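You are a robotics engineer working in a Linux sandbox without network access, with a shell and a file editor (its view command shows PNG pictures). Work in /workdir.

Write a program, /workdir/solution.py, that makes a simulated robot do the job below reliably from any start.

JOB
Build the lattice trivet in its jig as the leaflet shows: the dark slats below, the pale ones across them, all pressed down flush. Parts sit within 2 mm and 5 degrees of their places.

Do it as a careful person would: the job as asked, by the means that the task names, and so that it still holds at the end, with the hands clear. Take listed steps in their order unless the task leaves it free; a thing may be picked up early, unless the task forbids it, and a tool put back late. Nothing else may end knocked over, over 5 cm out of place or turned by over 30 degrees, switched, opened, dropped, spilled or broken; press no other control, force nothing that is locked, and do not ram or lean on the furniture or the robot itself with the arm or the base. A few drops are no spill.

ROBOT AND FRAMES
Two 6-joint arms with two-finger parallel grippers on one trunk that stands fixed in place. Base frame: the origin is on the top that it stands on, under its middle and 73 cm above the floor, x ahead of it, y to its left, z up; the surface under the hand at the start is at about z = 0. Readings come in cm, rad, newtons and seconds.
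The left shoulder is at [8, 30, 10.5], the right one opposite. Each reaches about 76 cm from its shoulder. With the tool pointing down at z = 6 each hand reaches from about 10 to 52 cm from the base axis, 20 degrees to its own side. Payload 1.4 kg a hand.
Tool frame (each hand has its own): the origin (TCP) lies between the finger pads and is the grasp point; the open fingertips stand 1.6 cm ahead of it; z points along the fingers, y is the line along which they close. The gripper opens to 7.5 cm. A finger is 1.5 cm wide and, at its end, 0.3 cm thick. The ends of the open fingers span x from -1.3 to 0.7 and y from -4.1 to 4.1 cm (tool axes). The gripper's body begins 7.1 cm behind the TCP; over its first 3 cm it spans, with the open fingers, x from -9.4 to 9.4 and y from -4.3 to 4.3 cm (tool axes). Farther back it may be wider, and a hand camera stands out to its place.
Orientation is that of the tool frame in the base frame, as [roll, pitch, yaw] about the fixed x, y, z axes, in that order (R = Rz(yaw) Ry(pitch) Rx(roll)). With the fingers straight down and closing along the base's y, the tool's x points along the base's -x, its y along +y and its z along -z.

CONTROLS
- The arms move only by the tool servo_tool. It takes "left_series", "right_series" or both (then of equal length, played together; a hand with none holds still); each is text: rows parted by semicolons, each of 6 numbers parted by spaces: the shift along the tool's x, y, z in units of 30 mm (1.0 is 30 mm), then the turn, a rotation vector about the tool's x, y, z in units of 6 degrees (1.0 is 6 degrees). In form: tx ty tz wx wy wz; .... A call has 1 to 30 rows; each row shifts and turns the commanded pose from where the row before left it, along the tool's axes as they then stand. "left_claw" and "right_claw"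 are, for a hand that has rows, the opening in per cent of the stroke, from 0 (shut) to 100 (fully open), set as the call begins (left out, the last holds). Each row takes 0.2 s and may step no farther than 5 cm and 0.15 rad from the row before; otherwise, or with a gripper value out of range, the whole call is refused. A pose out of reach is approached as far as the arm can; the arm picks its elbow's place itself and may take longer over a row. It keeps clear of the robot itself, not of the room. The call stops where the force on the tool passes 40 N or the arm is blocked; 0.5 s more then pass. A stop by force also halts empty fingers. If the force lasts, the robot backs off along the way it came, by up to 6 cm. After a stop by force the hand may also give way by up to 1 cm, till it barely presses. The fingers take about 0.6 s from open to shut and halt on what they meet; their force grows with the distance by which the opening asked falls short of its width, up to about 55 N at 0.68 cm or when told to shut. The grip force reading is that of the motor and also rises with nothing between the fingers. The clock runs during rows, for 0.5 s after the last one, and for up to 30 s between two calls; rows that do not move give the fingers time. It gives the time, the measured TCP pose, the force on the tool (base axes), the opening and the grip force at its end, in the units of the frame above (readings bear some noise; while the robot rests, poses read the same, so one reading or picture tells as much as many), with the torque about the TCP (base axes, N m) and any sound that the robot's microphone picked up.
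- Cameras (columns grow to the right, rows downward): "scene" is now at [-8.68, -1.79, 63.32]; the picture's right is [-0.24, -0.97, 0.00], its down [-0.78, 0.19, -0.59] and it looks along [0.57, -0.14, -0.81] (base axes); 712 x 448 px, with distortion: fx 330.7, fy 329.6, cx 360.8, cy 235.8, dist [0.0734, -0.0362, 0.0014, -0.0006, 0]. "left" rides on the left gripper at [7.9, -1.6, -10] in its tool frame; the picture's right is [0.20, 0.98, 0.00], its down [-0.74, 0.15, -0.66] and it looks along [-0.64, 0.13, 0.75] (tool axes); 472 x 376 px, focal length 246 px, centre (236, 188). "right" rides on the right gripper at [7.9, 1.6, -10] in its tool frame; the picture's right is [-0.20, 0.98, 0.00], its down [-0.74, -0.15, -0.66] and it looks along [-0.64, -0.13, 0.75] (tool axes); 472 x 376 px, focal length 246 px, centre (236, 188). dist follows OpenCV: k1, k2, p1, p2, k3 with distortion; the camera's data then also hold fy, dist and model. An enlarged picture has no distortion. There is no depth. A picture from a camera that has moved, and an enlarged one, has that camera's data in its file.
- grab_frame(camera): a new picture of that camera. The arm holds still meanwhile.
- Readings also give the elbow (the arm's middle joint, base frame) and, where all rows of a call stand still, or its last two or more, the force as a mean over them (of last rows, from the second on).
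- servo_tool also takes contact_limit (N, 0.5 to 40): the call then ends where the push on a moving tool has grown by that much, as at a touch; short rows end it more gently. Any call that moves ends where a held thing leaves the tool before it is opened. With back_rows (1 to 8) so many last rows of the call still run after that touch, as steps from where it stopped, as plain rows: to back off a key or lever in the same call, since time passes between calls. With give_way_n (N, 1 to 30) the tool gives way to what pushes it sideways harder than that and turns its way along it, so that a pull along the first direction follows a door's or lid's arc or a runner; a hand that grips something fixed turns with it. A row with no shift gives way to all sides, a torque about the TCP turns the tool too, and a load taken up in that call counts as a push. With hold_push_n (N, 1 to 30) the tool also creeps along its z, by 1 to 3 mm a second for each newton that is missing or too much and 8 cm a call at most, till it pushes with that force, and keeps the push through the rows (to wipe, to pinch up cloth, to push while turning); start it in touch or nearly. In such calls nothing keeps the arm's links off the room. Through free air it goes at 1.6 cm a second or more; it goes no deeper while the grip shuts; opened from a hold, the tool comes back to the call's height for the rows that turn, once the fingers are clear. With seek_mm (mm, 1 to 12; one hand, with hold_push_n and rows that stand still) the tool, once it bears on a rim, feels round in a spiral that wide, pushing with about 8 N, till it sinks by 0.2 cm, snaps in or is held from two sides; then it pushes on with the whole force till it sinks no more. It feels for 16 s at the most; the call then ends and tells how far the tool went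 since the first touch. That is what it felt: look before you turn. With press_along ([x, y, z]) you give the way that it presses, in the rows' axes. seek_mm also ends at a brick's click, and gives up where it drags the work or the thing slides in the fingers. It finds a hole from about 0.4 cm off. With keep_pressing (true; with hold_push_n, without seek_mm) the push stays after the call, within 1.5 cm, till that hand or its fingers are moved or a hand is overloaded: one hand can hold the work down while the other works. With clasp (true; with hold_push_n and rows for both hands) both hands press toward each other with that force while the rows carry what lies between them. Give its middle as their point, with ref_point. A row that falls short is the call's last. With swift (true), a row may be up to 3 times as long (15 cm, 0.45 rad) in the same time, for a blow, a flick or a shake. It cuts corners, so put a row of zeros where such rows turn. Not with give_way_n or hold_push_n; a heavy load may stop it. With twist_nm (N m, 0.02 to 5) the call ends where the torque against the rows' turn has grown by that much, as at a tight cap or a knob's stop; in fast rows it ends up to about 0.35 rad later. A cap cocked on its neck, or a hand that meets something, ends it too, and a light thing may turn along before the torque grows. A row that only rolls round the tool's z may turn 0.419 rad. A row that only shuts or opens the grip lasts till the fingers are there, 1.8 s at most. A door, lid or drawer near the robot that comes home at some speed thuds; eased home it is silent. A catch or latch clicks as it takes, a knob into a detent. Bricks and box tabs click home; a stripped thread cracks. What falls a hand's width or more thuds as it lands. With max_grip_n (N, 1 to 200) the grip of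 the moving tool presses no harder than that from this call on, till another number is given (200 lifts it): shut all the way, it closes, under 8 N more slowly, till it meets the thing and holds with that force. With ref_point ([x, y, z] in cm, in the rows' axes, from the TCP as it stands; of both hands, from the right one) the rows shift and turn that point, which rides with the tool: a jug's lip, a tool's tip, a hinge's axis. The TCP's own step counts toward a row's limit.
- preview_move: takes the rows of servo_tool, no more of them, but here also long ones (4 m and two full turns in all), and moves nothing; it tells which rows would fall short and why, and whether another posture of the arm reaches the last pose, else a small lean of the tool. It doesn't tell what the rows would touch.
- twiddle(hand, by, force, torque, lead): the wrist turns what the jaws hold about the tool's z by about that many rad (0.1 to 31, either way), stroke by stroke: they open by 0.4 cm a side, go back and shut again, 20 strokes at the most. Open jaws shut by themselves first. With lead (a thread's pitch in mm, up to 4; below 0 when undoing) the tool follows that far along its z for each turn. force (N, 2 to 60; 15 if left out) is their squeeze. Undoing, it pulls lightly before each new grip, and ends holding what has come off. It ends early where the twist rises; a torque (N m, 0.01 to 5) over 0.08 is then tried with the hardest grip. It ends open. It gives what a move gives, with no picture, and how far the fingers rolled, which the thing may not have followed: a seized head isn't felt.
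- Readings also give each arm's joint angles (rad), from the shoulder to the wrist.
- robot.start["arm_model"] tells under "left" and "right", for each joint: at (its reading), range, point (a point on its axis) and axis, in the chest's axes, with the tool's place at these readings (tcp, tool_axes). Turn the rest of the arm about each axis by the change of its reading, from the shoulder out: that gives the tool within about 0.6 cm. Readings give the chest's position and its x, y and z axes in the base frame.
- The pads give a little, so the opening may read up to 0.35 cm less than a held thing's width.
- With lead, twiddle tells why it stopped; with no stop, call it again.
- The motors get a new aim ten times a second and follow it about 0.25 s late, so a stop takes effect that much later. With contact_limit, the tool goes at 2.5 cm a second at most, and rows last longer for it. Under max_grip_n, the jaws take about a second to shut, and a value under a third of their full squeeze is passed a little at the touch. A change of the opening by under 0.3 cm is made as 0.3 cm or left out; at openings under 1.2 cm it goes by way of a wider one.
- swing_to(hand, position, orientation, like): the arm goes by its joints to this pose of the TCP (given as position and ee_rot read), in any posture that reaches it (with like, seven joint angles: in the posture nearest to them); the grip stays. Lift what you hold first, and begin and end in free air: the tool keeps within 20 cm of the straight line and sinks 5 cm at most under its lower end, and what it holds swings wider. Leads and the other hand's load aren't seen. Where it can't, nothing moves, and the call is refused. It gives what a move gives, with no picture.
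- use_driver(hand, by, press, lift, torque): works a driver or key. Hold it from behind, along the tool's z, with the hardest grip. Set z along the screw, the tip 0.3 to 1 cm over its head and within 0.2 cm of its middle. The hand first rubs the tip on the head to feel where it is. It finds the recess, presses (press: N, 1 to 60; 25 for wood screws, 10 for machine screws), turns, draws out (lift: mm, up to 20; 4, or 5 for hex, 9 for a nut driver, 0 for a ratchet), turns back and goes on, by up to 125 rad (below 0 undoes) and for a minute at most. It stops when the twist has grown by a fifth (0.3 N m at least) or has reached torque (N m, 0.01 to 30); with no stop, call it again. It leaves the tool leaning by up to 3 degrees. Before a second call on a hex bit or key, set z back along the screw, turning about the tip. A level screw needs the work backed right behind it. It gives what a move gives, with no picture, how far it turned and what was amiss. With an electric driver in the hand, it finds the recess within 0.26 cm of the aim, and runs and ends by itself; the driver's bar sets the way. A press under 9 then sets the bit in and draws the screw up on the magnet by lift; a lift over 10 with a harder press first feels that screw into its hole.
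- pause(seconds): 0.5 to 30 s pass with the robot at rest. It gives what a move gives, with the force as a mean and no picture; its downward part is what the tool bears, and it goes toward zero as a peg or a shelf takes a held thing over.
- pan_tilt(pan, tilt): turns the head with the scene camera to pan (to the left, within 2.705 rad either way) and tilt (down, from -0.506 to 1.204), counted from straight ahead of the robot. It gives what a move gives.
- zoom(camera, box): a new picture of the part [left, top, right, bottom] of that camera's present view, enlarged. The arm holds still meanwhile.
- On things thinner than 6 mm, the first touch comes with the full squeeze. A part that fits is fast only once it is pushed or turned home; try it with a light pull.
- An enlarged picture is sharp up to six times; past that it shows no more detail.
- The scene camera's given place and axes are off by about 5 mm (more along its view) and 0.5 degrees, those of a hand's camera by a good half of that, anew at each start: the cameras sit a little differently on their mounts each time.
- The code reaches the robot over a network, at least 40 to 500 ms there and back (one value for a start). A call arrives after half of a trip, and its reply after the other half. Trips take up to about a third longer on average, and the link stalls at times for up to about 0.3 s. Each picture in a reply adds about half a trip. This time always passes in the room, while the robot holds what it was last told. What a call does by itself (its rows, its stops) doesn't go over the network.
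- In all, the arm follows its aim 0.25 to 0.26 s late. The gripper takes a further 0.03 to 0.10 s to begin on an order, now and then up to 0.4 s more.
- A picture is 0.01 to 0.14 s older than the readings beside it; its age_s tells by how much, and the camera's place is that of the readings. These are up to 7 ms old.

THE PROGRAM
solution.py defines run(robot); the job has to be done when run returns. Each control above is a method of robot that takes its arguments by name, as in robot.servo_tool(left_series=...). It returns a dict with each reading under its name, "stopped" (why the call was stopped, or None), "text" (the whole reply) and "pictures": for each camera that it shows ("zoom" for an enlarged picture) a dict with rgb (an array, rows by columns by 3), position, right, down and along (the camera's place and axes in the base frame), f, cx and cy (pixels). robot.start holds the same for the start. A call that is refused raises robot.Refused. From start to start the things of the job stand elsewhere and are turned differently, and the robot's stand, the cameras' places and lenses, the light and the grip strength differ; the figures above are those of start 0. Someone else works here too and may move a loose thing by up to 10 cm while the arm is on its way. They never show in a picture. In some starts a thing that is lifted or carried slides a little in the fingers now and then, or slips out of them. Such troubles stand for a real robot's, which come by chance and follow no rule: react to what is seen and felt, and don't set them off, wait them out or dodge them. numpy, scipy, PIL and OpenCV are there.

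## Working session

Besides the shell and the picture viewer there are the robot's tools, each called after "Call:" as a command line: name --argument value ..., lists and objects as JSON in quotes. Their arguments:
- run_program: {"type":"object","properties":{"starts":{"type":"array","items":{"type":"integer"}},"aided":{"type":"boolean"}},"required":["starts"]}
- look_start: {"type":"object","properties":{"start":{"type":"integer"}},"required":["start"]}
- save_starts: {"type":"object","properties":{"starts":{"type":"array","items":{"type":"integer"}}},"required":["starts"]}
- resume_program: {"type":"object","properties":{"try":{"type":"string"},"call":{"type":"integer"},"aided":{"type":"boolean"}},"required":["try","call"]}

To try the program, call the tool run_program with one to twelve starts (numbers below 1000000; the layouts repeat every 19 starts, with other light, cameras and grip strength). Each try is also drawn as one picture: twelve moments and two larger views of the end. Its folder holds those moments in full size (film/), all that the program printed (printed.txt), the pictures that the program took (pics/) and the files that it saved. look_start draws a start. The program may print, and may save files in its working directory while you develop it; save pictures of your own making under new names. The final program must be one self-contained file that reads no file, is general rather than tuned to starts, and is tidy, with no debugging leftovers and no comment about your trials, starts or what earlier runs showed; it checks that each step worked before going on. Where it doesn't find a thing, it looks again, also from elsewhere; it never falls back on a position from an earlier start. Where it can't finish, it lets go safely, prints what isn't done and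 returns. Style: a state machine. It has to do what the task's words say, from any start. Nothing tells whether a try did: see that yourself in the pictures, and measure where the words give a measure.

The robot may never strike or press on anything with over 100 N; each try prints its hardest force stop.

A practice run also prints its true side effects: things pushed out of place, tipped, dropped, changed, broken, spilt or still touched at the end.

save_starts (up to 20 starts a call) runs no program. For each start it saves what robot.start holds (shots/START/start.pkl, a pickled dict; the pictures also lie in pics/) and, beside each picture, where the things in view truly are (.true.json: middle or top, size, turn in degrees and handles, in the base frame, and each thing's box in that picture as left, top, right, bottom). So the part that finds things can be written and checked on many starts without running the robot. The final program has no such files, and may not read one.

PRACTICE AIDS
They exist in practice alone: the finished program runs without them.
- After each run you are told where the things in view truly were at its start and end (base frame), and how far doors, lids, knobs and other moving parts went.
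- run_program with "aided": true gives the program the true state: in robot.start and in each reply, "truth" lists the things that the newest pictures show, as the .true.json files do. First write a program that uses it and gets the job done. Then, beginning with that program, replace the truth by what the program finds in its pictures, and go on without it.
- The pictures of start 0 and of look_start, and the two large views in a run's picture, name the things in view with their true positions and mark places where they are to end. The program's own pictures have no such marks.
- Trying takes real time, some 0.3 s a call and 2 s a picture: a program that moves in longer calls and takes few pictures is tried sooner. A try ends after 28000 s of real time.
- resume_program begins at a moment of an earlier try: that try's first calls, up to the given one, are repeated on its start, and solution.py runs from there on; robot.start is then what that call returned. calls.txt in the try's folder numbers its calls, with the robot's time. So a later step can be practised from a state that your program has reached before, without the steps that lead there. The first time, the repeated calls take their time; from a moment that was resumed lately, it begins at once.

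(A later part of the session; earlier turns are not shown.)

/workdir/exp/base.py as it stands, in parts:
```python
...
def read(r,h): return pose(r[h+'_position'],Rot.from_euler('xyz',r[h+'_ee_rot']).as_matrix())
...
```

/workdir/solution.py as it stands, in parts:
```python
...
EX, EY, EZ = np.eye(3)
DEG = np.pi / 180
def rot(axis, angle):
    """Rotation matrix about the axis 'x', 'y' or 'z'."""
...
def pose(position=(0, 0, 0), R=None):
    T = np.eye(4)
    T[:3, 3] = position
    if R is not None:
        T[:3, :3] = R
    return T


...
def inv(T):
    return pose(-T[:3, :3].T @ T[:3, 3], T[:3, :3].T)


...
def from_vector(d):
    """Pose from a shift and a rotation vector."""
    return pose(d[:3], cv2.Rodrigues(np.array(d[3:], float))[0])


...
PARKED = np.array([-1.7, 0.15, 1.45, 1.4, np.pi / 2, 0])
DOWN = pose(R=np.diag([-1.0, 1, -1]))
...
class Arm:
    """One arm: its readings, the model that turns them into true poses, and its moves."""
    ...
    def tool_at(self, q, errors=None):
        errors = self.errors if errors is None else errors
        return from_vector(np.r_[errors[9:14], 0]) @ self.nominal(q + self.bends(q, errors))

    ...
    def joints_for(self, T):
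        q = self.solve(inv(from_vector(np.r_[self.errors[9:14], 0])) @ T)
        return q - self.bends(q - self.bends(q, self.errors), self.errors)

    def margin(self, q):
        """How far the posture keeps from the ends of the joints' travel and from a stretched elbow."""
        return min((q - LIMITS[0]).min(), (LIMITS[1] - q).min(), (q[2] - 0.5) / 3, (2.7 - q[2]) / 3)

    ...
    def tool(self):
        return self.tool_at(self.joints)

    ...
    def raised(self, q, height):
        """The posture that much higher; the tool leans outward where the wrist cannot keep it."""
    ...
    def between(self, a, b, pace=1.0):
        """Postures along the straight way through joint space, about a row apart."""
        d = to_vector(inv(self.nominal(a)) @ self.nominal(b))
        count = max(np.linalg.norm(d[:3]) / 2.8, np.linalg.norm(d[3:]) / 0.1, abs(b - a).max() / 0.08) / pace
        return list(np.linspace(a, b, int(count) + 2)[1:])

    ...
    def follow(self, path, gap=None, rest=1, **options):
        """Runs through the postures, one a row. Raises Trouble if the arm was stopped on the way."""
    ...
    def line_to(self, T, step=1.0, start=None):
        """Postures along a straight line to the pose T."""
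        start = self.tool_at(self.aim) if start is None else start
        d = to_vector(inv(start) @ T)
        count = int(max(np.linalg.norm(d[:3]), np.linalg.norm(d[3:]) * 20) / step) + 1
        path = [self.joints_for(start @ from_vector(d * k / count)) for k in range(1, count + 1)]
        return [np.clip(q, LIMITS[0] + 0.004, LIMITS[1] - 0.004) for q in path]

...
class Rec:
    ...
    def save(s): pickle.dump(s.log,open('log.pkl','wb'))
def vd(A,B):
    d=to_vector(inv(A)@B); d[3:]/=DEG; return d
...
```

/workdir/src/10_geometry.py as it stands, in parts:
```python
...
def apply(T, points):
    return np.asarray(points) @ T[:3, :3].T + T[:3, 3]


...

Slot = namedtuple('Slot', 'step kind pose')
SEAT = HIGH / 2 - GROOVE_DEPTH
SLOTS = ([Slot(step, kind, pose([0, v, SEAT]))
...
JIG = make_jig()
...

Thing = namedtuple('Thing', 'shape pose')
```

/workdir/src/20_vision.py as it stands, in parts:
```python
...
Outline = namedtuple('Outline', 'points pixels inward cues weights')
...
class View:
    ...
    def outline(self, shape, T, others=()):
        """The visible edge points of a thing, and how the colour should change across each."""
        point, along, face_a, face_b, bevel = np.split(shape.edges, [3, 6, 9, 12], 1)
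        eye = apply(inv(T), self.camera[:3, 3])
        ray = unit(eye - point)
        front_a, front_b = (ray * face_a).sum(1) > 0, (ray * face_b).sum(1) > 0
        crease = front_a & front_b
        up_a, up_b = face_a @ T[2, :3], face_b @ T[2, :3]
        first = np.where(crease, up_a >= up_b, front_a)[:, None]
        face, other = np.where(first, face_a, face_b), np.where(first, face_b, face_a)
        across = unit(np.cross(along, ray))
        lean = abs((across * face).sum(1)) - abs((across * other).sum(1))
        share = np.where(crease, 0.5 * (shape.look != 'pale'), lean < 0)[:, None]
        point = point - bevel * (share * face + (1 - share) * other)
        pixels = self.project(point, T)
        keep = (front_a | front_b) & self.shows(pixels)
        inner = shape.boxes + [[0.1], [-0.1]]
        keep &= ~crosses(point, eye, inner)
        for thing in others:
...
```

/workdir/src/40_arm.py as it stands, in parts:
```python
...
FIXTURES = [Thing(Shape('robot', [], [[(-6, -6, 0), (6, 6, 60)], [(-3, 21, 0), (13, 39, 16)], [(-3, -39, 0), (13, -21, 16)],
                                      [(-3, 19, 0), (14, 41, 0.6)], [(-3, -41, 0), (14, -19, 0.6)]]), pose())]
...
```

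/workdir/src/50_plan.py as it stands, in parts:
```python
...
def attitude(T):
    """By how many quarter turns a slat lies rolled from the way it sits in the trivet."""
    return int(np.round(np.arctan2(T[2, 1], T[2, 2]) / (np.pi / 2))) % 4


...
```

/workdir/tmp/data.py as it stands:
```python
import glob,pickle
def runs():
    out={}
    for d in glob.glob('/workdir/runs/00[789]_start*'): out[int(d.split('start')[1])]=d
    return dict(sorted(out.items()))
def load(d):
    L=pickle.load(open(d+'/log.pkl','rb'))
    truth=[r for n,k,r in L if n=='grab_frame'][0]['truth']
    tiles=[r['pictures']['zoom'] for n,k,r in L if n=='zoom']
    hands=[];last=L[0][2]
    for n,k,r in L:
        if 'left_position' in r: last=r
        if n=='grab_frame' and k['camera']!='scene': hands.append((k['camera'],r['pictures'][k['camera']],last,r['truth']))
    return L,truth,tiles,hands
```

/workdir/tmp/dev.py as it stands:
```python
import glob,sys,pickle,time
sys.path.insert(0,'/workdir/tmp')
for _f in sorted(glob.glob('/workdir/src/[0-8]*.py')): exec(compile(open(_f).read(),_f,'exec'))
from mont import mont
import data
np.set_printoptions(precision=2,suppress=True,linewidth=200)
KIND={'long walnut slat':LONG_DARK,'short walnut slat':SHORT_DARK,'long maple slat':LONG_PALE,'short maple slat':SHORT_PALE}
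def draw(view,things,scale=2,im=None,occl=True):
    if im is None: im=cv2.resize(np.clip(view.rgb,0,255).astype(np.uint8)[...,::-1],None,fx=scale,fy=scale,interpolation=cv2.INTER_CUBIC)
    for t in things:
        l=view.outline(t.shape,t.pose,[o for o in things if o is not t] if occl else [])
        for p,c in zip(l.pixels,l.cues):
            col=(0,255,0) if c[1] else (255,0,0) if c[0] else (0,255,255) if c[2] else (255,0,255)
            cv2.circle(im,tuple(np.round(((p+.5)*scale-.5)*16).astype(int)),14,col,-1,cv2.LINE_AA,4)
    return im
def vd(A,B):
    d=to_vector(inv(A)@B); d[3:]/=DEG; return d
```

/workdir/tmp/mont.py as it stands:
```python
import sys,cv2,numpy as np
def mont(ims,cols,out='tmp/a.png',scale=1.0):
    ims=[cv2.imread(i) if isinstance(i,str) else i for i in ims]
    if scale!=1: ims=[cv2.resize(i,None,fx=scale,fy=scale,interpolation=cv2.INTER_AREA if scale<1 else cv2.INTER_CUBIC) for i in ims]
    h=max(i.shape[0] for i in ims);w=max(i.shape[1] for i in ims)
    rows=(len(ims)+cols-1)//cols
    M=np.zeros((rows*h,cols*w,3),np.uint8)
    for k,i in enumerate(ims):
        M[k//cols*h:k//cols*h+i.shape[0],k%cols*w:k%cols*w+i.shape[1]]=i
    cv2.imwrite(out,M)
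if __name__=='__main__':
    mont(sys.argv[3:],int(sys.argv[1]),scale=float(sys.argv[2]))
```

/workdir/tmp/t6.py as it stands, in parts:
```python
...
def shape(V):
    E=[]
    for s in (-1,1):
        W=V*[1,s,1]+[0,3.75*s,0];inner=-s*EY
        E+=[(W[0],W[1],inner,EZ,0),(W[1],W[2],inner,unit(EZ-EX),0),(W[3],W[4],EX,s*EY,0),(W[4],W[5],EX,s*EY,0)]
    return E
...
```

```bash
cd /workdir && cat >> tmp/dev.py <<'E'
def world(l):
    W=pickle.load(open('/workdir/tmp/worlds.pkl','rb'))
    T=[Thing(globals()[n],p) for n,p in W[l][0]]
    return T[0].pose,[t for t in T if not isinstance(t.shape,Slat)],[t for t in T if isinstance(t.shape,Slat)]
def topdown(things,text='',k=3.2,extra=()):
    im=np.full((int(66*k),int(130*k),3),225,np.uint8)
    P=lambda X:np.c_[(68-X[:,1])*k,(64-X[:,0])*k]
    for t in FIXTURES+list(things):
        for b in t.shape.boxes:
            c=apply(t.pose,np.array(list(itertools.product(*b.T))))
            col={'robot':(90,90,90),'jig':(90,190,220),'board':(190,160,130),'leaflet':(255,255,255),'dark':(20,40,100),'pale':(0,150,0)}.get(t.shape.look,(0,0,0))
            if isinstance(t.shape,Slat) and attitude(t.pose): col=(0,0,255) if attitude(t.pose)%2 else (255,0,255)
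            cv2.fillConvexPoly(im,cv2.convexHull((P(c)*16).astype(np.int32)),col,cv2.LINE_AA,4)
    for X,col in extra:
        for p in P(X): cv2.circle(im,tuple(int(a) for a in p),1,col,-1)
    cv2.putText(im,text,(4,16),0,.55,(0,0,0),2);cv2.rectangle(im,(0,0),im.shape[1::-1],(0,0,0),1)
    return im
E
cat > tmp/t12.py <<'E'
exec(open('/workdir/tmp/dev.py').read())
ims=[]
for l in range(19):
    J,F,S=world(l);ims.append(topdown(F+S,str(l)))
mont(ims,4)
E
python tmp/t12.py
```

```text
(no output)
```

View /workdir/tmp/a.png

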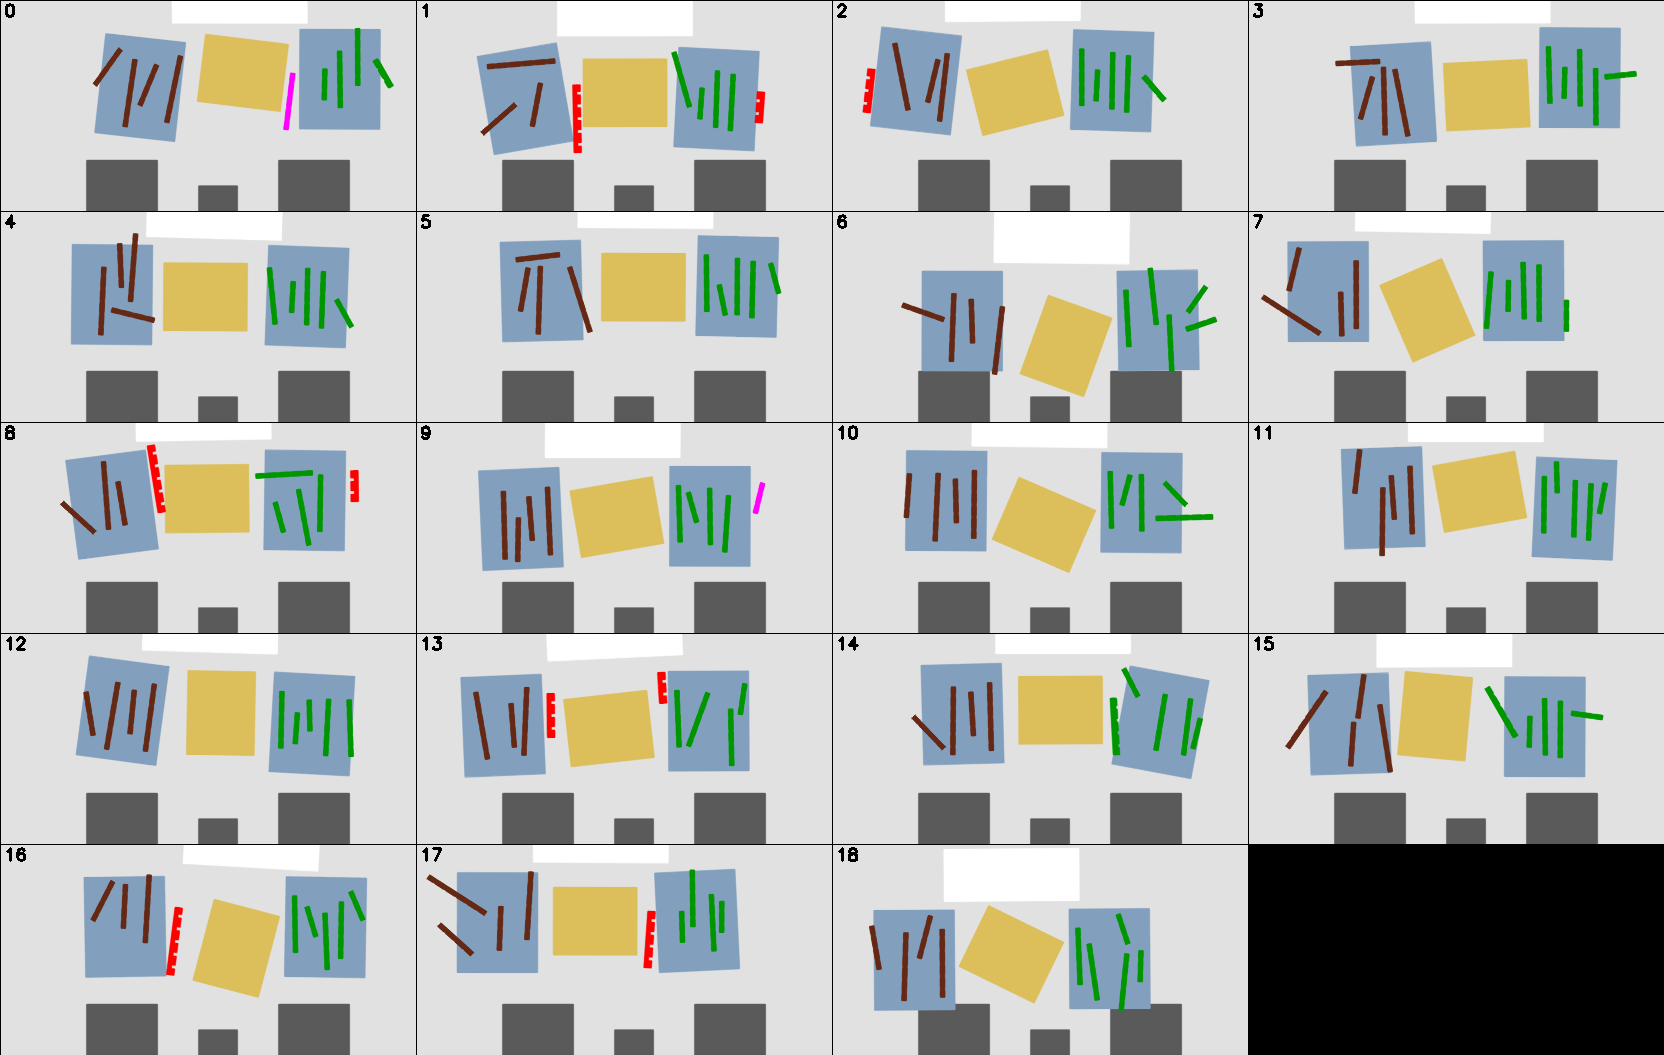

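```bash
cd /workdir && cat > exp/e8.py <<'E'
def run(robot):
    R=Rec(robot)
    try: go(R)
    finally: R.save()
def go(R):
    arms={n:Arm(R,n) for n in ('left','right')}
    for a in arms.values(): a.follow(a.between(a.aim,a.raised(a.aim,5))+a.between(a.raised(a.aim,5),PARKED))
    for name,p,yaw,lean in (('left',(38,4,12),-90,3),('right',(40,2,12),0,10),('right',(28,-8,12),60,3),('left',(44,-6,12),-70,24)):
        a=arms[name]
        T=pose(p,rot('z',yaw*DEG)@rot('y',-lean*DEG))@DOWN
        g=a.joints_for(T);print('==',name,g,'margin',a.margin(g))
        a.follow(a.between(a.aim,a.raised(g,4))+a.line_to(T,1,a.tool_at(a.raised(g,4))),rest=2)
        print('arrive',(a.aim-a.joints)/DEG,vd(T,a.tool))
        for s in (1,-1,1,-1):
            a.follow([g-s*np.ones(6)*2.5*DEG]*2+list(np.linspace(g-s*np.ones(6)*2.5*DEG,g,5)),rest=2);print(' dir',s,(a.aim-a.joints)/DEG)
        up=a.joints_for(pose(EZ*1.5)@T)-g;print(' up',up/DEG)
        away=np.where(up>=0,1,-1)*np.maximum(abs(up),np.array([.8,1.5,2,1.5,1.2,1.2])*DEG)
        lag=np.zeros(6)
        rng=np.random.default_rng(0)
        for i in range(5):
            W=T@from_vector(rng.normal(size=6)*[.1,.1,.1,.003,.003,.003]);q=a.joints_for(W)+lag
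            a.follow([q+away]*2+list(np.linspace(q+away,q,5)[1:]),rest=2)
            lag=a.aim-a.joints;print(' uni',lag/DEG,vd(W,a.tool))
        for dz in (.4,.8,1.5,2.2):
            X=pose(-EZ*dz)@W
            a.follow([q+lag for q in a.line_to(X,.3,a.tool_at(a.aim-lag))],rest=2);e=a.tool@inv(X);print('  plunge',dz,a.tool[:3,3]-X[:3,3],vd(X,a.tool)[3:])
        a.follow(a.between(a.aim,a.raised(g,4))+a.between(a.raised(g,4),PARKED))
E
cat src/*.py exp/e8.py > solution.py
```

```text
(no output)
```

Call:
run_program --starts '[4,5]'

```text
start 4: the program crashed; ended at 31 s after 9 calls; force stops 0; side effects: none; picture: runs/013_start4/film.png
truly, at the start (base frame, cm): trivet jig middle [38.0, 4.1, 2.0], turned -90.0 degrees; long walnut slat middle [36.7, 36.3, 2.0], turned -2.0 degrees; long walnut slat middle [47.1, 26.7, 2.0], turned -4.0 degrees; short walnut slat middle [32.3, 26.8, 2.0], turned -104.0 degrees; short walnut slat middle [47.7, 30.6, 2.0], turned 2.0 degrees; long maple slat middle [38.3, -16.8, 2.0], turned 6.0 degrees; long maple slat middle [38.1, -27.7, 2.0], turned -1.0 degrees; long maple slat middle [37.2, -32.4, 2.0], turned -2.0 degrees; short maple slat middle [38.0, -23.1, 2.0], turned -3.0 degrees; short maple slat middle [32.9, -39.2, 2.0], turned -151.0 degrees; dark slat board middle [38.6, 33.3, 0.5], turned -90.0 degrees; pale slat board middle [38.1, -27.7, 0.5], turned -92.0 degrees; orange featherboard middle [38.4, 61.0, 0.7], turned 1.0 degrees; trivet leaflet middle [66.0, 1.2, 13.3], turned -92.0 degrees; new featherboard middle [38.4, 70.5, 0.7], turned -4.0 degrees
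truly, at the end (base frame, cm): trivet jig middle [38.0, 4.1, 2.0], turned -90.0 degrees; long walnut slat middle [36.7, 36.3, 2.0], turned -2.0 degrees; long walnut slat middle [47.1, 26.7, 2.0], turned -4.0 degrees; short walnut slat middle [32.3, 26.8, 2.0], turned -104.0 degrees; short walnut slat middle [47.7, 30.6, 2.0], turned 2.0 degrees; long maple slat middle [38.3, -16.8, 2.0], turned 6.0 degrees; long maple slat middle [38.1, -27.7, 2.0], turned -1.0 degrees; long maple slat middle [37.2, -32.4, 2.0], turned -2.0 degrees; short maple slat middle [38.0, -23.1, 2.0], turned -3.0 degrees; short maple slat middle [32.9, -39.2, 2.0], turned -151.0 degrees; trivet leaflet middle [66.0, 1.2, 13.3], turned -92.0 degrees; dark slat board middle [38.6, 33.3, 0.5], turned -90.0 degrees; pale slat board middle [38.1, -27.7, 0.5], turned -92.0 degrees
== left [ 0.75  0.68  0.92  1.5   1.53 -0.82] margin 0.033732120860334724
arrive [-0.03 -0.13  0.64 -0.3  -0.07  0.07] [-0.07  0.07 -0.18 -0.2  -0.09  0.1 ]
 dir 1 [ 0.12  0.12  0.65 -0.18  0.37  0.37]
 dir -1 [-0.12 -0.86  0.17 -0.46 -0.12 -0.27]
 dir 1 [ 0.05 -0.4   1.21 -0.71  0.19  0.32]
 dir -1 [-0.15 -0.9   0.46 -0.65 -0.12 -0.18]
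 up [ 0.    1.34 -5.77  4.43  0.    0.  ]
Traceback (most recent call last):
  File "solution.py", line 933, in run
    try: go(R)
         ~~^^^
  File "solution.py", line 952, in go
    a.follow([q+away]*2+list(np.linspace(q+away,q,5)[1:]),rest=2)
    ~~~~~~~~^^^^^^^^^^^^^^^^^^^^^^^^^^^^^^^^^^^^^^^^^^^^^^^^^^^^^
  File "solution.py", line 808, in follow
    raise Trouble('the %s arm was stopped: %s' % (self.name, reply['stopped'] or 'out of reach'))
<run_path>.Trouble: the left arm was stopped: out of reach

start 5: the program crashed; ended at 32 s after 9 calls; force stops 0; side effects: none; picture: runs/013_start5/film.png
truly, at the start (base frame, cm): trivet jig middle [40.0, -3.0, 2.0], turned -90.0 degrees; long walnut slat middle [35.8, 29.5, 2.0], turned 179.0 degrees; long walnut slat middle [36.0, 16.8, 2.0], turned -162.0 degrees; short walnut slat middle [49.2, 30.0, 2.0], turned 97.0 degrees; short walnut slat middle [39.1, 34.2, 2.0], turned 170.0 degrees; long maple slat middle [41.3, -22.7, 2.0], turned 1.0 degrees; long maple slat middle [40.4, -32.3, 2.0], turned 0.0 degrees; long maple slat middle [39.5, -37.1, 2.0], turned -1.0 degrees; short maple slat middle [36.1, -27.6, 2.0], turned -168.0 degrees; short maple slat middle [42.9, -44.0, 2.0], turned -165.0 degrees; dark slat board middle [38.7, 28.8, 0.5], turned -88.0 degrees; pale slat board middle [40.4, -32.3, 0.5], turned -91.0 degrees; orange featherboard middle [38.4, 56.0, 0.7], turned 1.0 degrees; new featherboard middle [38.4, 65.5, 0.7], turned -4.0 degrees; trivet leaflet middle [68.2, -3.6, 13.3], turned -90.0 degrees
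truly, at the end (base frame, cm): trivet jig middle [40.0, -3.0, 2.0], turned -90.0 degrees; long walnut slat middle [35.8, 29.5, 2.0], turned 179.0 degrees; long walnut slat middle [36.0, 16.8, 2.0], turned -162.0 degrees; short walnut slat middle [49.2, 30.0, 2.0], turned 97.0 degrees; short walnut slat middle [39.1, 34.2, 2.0], turned 170.0 degrees; long maple slat middle [41.3, -22.7, 2.0], turned 1.0 degrees; long maple slat middle [40.4, -32.3, 2.0], turned 0.0 degrees; long maple slat middle [39.5, -37.1, 2.0], turned -1.0 degrees; short maple slat middle [36.1, -27.6, 2.0], turned -168.0 degrees; short maple slat middle [42.9, -44.0, 2.0], turned -165.0 degrees; dark slat board middle [38.7, 28.8, 0.5], turned -88.0 degrees; trivet leaflet middle [68.2, -3.6, 13.3], turned -90.0 degrees; pale slat board middle [40.4, -32.3, 0.5], turned -91.0 degrees
== left [ 0.75  0.68  0.92  1.5   1.53 -0.82] margin 0.033732120860334724
arrive [-0.11  0.52 -0.28  0.06  0.   -0.25] [-0.02 -0.13 -0.24 -0.21 -0.21 -0.13]
 dir 1 [-0.05  0.12  0.35 -0.28  0.26 -0.07]
 dir -1 [-0.18 -0.11 -0.57  0.38 -0.37 -0.18]
 dir 1 [ 0.12  0.67 -0.37  0.28  0.15  0.08]
 dir -1 [-0.19 -0.75  0.68 -0.66 -0.51 -0.23]
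 up [ 0.    1.34 -5.77  4.43  0.    0.  ]
Traceback (most recent call last):
  File "solution.py", line 933, in run
    try: go(R)
         ~~^^^
  File "solution.py", line 952, in go
    a.follow([q+away]*2+list(np.linspace(q+away,q,5)[1:]),rest=2)
    ~~~~~~~~^^^^^^^^^^^^^^^^^^^^^^^^^^^^^^^^^^^^^^^^^^^^^^^^^^^^^
  File "solution.py", line 808, in follow
    raise Trouble('the %s arm was stopped: %s' % (self.name, reply['stopped'] or 'out of reach'))
<run_path>.Trouble: the left arm was stopped: out of reach
```

```bash
cd /workdir && sed -i "s/(('left',(38,4,12),-90,3),('right',(40,2,12),0,10),('right',(28,-8,12),60,3),('left',(44,-6,12),-70,24))/(('left',(36,6,9),-70,10),('right',(40,2,9),0,10),('right',(28,-8,9),60,10),('left',(42,-4,9),-70,24))/" exp/e8.py && sed -i "s/for s in (1,-1,1,-1):/for s in (1,-1,1,-1,1):/; s/(.4,.8,1.5,2.2)/(.4,.8,1.5,2.0)/" exp/e8.py && cat src/*.py exp/e8.py > solution.py
```

```text
(no output)
```

Call:
run_program --starts '[4]'

```text
start 4: the program ran to its end; ended at 202 s after 74 calls; force stops 0; side effects: none; picture: runs/014_start4/film.png
truly, at the start (base frame, cm): trivet jig middle [38.0, 4.1, 2.0], turned -90.0 degrees; long walnut slat middle [36.7, 36.3, 2.0], turned -2.0 degrees; long walnut slat middle [47.1, 26.7, 2.0], turned -4.0 degrees; short walnut slat middle [32.3, 26.8, 2.0], turned -104.0 degrees; short walnut slat middle [47.7, 30.6, 2.0], turned 2.0 degrees; long maple slat middle [38.3, -16.8, 2.0], turned 6.0 degrees; long maple slat middle [38.1, -27.7, 2.0], turned -1.0 degrees; long maple slat middle [37.2, -32.4, 2.0], turned -2.0 degrees; short maple slat middle [38.0, -23.1, 2.0], turned -3.0 degrees; short maple slat middle [32.9, -39.2, 2.0], turned -151.0 degrees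; dark slat board middle [38.6, 33.3, 0.5], turned -90.0 degrees; pale slat board middle [38.1, -27.7, 0.5], turned -92.0 degrees; orange featherboard middle [38.4, 61.0, 0.7], turned 1.0 degrees; trivet leaflet middle [66.0, 1.2, 13.3], turned -92.0 degrees; new featherboard middle [38.4, 70.5, 0.7], turned -4.0 degrees
truly, at the end (base frame, cm): trivet jig middle [38.0, 4.1, 2.0], turned -90.0 degrees; long walnut slat middle [36.7, 36.3, 2.0], turned -2.0 degrees; long walnut slat middle [47.1, 26.7, 2.0], turned -4.0 degrees; short walnut slat middle [32.3, 26.8, 2.0], turned -104.0 degrees; short walnut slat middle [47.7, 30.6, 2.0], turned 2.0 degrees; long maple slat middle [38.3, -16.8, 2.0], turned 6.0 degrees; long maple slat middle [38.1, -27.7, 2.0], turned -1.0 degrees; long maple slat middle [37.2, -32.4, 2.0], turned -2.0 degrees; short maple slat middle [38.0, -23.1, 2.0], turned -3.0 degrees; short maple slat middle [32.9, -39.2, 2.0], turned -151.0 degrees; orange featherboard middle [38.4, 61.0, 0.7], turned 1.0 degrees; new featherboard middle [38.4, 70.5, 0.7], turned -4.0 degrees
1.05  0.78 -0.43 -0.36 -0.2 ] [-0.01 -0.05  0.16  0.02  0.07 -0.04]
 uni [-0.2  -0.45  0.18 -0.12 -0.41 -0.39] [-0.03 -0.05 -0.2  -0.15 -0.26  0.26]
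 uni [-0.23 -0.01 -0.62  0.14 -0.27 -0.42] [ 0.15 -0.04 -0.03 -0.04  0.17 -0.01]
  plunge 0.4 [0.14 0.12 0.45] [-0.53 -0.35  0.16]
  plunge 0.8 [ 0.12  0.01 -0.01] [-0.03  0.05  0.05]
  plunge 1.5 [0.15 0.09 0.04] [-0.09  0.05  0.05]
  plunge 2.0 [ 0.17  0.09 -0.15] [-0.03  0.17  0.05]
== right [ 0.8   0.16  1.77  1.04  1.53 -0.25] margin 0.30859014398654966
arrive [ 0.1   0.23  0.01 -0.18 -0.13 -0.28] [ 0.06 -0.05 -0.13  0.16 -0.03  0.37]
 dir 1 [0.2  0.16 0.05 0.42 0.42 0.24]
 dir -1 [-0.33 -0.43 -0.31 -0.12 -0.24 -0.66]
 dir 1 [-0.03  0.28 -0.17  0.22  0.16  0.26]
 dir -1 [-0.22 -0.67  0.01 -0.2  -0.27 -0.5 ]
 dir 1 [ 0.01 -0.1   0.26  0.22  0.46  0.18]
 up [ 0.   -0.31 -3.06  3.37  0.    0.  ]
 uni [-0.16  0.2   0.14  0.07 -0.02 -0.2 ] [-0.15  0.07 -0.14  0.09 -0.39  0.03]
 uni [-0.39 -0.1   0.27 -0.06 -0.32 -0.72] [0.01 0.07 0.1  0.18 0.37 0.31]
 uni [-0.16  0.43 -0.25  0.3  -0.22 -0.55] [ 0.09 -0.08 -0.06  0.03 -0.39  0.03]
 uni [-0.25  0.06 -0.06 -0.07 -0.24 -0.64] [ 0.08  0.06  0.09 -0.13  0.55  0.03]
 uni [-0.3   0.15  0.28 -0.23 -0.33 -0.48] [-0.13 -0.04 -0.17  0.15 -0.23 -0.23]
  plunge 0.4 [ 0.05 -0.08 -0.03] [-0.08 -0.12 -0.23]
  plunge 0.8 [ 0.06 -0.06 -0.03] [-0.08 -0.23 -0.23]
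  plunge 1.5 [ 0.09 -0.06 -0.07] [-0.08 -0.12 -0.23]
  plunge 2.0 [ 0.07 -0.11 -0.01] [-0.08 -0.23 -0.23]
== left [ 0.73  0.71  1.    1.05  1.38 -0.45] margin 0.16763763808619694
arrive [ 0.09 -0.62  0.49 -0.43 -0.01 -0.07] [ 0.17  0.06  0.25  0.2   0.51 -0.27]
 dir 1 [ 0.22  0.4  -0.42  0.37  0.36  0.13]
 dir -1 [-0.05 -0.49  0.07 -0.21 -0.3  -0.09]
 dir 1 [ 0.33  0.48 -0.23  0.15  0.38  0.48]
 dir -1 [-0.04 -0.87  0.4  -0.58 -0.35 -0.22]
 dir 1 [ 0.23 -0.15  0.4  -0.08  0.21  0.17]
 up [ 0.    0.63 -4.51  3.88  0.    0.  ]
 uni [-0.06 -0.61  0.52 -0.45 -0.02 -0.03] [ 0.1  -0.05  0.26  0.24  0.49 -0.07]
 uni [-0.11 -0.36  0.25 -0.22 -0.17 -0.23] [-0.03 -0.01 -0.08 -0.21 -0.13 -0.12]
 uni [-0.05 -0.66  0.8  -0.73 -0.09 -0.18] [ 0.03  0.02 -0.    0.17  0.2  -0.06]
 uni [ 0.09 -0.46  0.57 -0.75  0.03  0.1 ] [ 0.09  0.06 -0.09  0.06 -0.01  0.14]
 uni [-0.14 -0.15 -0.22  0.   -0.18 -0.32] [-0.04 -0.15  0.12 -0.21 -0.16 -0.15]
  plunge 0.4 [-0.    0.07  0.23] [-0.2  -0.04  0.27]
  plunge 0.8 [0.14 0.08 0.43] [-0.25 -0.1   0.27]
  plunge 1.5 [0.12 0.04 0.41] [-0.2  -0.1   0.27]
  plunge 2.0 [0.14 0.1  0.26] [-0.2   0.07  0.27]
```

```bash
cd /workdir && python - <<'E'
import re
p='src/20_vision.py';s=open(p).read()
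s=s.replace('''        """The visible edge points of a thing, and how the colour should change across each."""
''','''        """The visible edge points of a thing, and how the colour should change across each.

        A list of things in place of the shape is taken as one rigid whole.
        """
        if isinstance(shape, list):
            parts = [Thing(part.shape, T @ part.pose) for part in shape]
            lines = [self.outline(*part, without(parts, part) + list(others)) for part in parts]
            lines = [line._replace(points=apply(part.pose, line.points)) for line, part in zip(lines, shape)]
            return Outline(*map(np.concatenate, zip(*lines)))
''')
open(p,'w').write(s)
p='src/10_geometry.py';s=open(p).read()
s=s.replace('''Thing = namedtuple('Thing', 'shape pose')
''','''Thing = namedtuple('Thing', 'shape pose')


def without(things, thing):
    return [other for other in things if other is not thing]


def assembly(slots, jig=np.eye(4)):
    """The jig with the slats that sit in these slots."""
    return [Thing(JIG, jig)] + [Thing(slot.kind, jig @ slot.pose) for slot in slots]
''')
s=s.replace('''Slot = namedtuple('Slot', 'step kind pose')
SEAT''','''
class Slot:
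    """The place of a slat in the jig's frame, and the leaflet's step that fills it."""

    def __init__(self, step, kind, place):
        self.step, self.kind, self.pose = step, kind, place


SEAT''')
open(p,'w').write(s)
E
python - <<'E'
import pickle
L=pickle.load(open('/workdir/runs/012_start5/log.pkl','rb'))
seen=set()
for n,k,r in L:
    if r.get('stopped') or 'seek_mm' in k or any('reach' in x for x in r):
        key=str(r.get('stopped'))[:30]
        if key in seen: continue
        seen.add(key)
        print(n,{a:b for a,b in k.items() if 'series' not in a},'|',r['stopped'],'|',[x for x in r if not x.startswith(('left','right'))]);print('   ',[l for l in r['text'].split('\n') if not l.startswith(('left','right','chest','head'))])
print([ (n,list(r)) for n,k,r in L if n=='grab_frame'][1])
E
```

```text
servo_tool {'hold_push_n': 6, 'seek_mm': 5, 'press_along': [np.float64(-0.006092155305401376), np.float64(0.005411233642086202), np.float64(0.9999668015460341)]} | stopped in row 2 (left hand): it sank and bears again, or is held from two sides; the commanded pose is now the measured one | ['stopped', 'text', 'clock', 'the left tool went since the first touch', 'chest position', 'chest axes', 'head pan, tilt', 'stopped in row 2 (left hand)', 'pictures']
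    ['clock: 183.8', 'the left tool went since the first touch: [-0.08, 0.28, -0.59]', 'stopped in row 2 (left hand): it sank and bears again, or is held from two sides; the commanded pose is now the measured one']
servo_tool {} | None | ['stopped', 'text', 'clock', 'chest position', 'chest axes', 'head pan, tilt', 'pictures']
    ['clock: 236.2']
('grab_frame', ['stopped', 'text', 'taken', 'pictures'])
```

```bash
cd /workdir && python - <<'E'
import pickle,glob
for f in glob.glob('/workdir/runs/01[0-4]_start*/log.pkl'):
  L=pickle.load(open(f,'rb'))
  seen=set()
  for n,k,r in L:
    ls=[l for l in r['text'].split('\n') if not l.startswith(('left_','right_','chest','head','clock','the left tool went','taken'))]
    for l in ls:
        key=l[:45]
        if n=='servo_tool' and key not in seen and l: seen.add(key);print(f[14:25],r['stopped'] and 'STOP',l[:400])
E
```

```text
010_start4/ None left joints allow a turn about the tool's z of: [2.094, -2.094]
010_start4/ None right joints allow a turn about the tool's z of: [2.094, -2.094]
013_start4/ None left joints allow a turn about the tool's z of: [2.094, -2.094]
013_start4/ None right joints allow a turn about the tool's z of: [2.094, -2.094]
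013_start4/ None left hand out of reach, approached as far as the arm can: row 1 (row 1: joint 4 at its end (1 is at the shoulder); short by 0.7 cm and 0.017 rad)
012_start4/ None left joints allow a turn about the tool's z of: [2.094, -2.094]
012_start4/ None right joints allow a turn about the tool's z of: [2.094, -2.094]
012_start4/ STOP stops so far: 1, the hardest at 40 N
012_start4/ STOP stopped in row 1 (left hand): the force on the tool passed its limit at 40 N (the readings are from after the stop); the commanded pose is now the measured one
011_start4/ None left joints allow a turn about the tool's z of: [2.094, -2.094]
011_start4/ None right joints allow a turn about the tool's z of: [2.094, -2.094]
010_start3/ None left joints allow a turn about the tool's z of: [2.094, -2.094]
010_start3/ None right joints allow a turn about the tool's z of: [2.094, -2.094]
014_start4/ None left joints allow a turn about the tool's z of: [2.094, -2.094]
014_start4/ None right joints allow a turn about the tool's z of: [2.094, -2.094]
012_start5/ None left joints allow a turn about the tool's z of: [2.094, -2.094]
012_start5/ None right joints allow a turn about the tool's z of: [2.094, -2.094]
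012_start5/ STOP stopped in row 2 (left hand): it sank and bears again, or is held from two sides; the commanded pose is now the measured one
012_start5/ None left hand out of reach, approached as far as the arm can: row 1 (row 1: joint 4 at its end (1 is at the shoulder); short by 0.6 cm and 0.017 rad)
013_start5/ None left joints allow a turn about the tool's z of: [2.094, -2.094]
013_start5/ None right joints allow a turn about the tool's z of: [2.094, -2.094]
013_start5/ None left hand out of reach, approached as far as the arm can: row 1 (row 1: joint 4 at its end (1 is at the shoulder); short by 0.7 cm and 0.017 rad)
```

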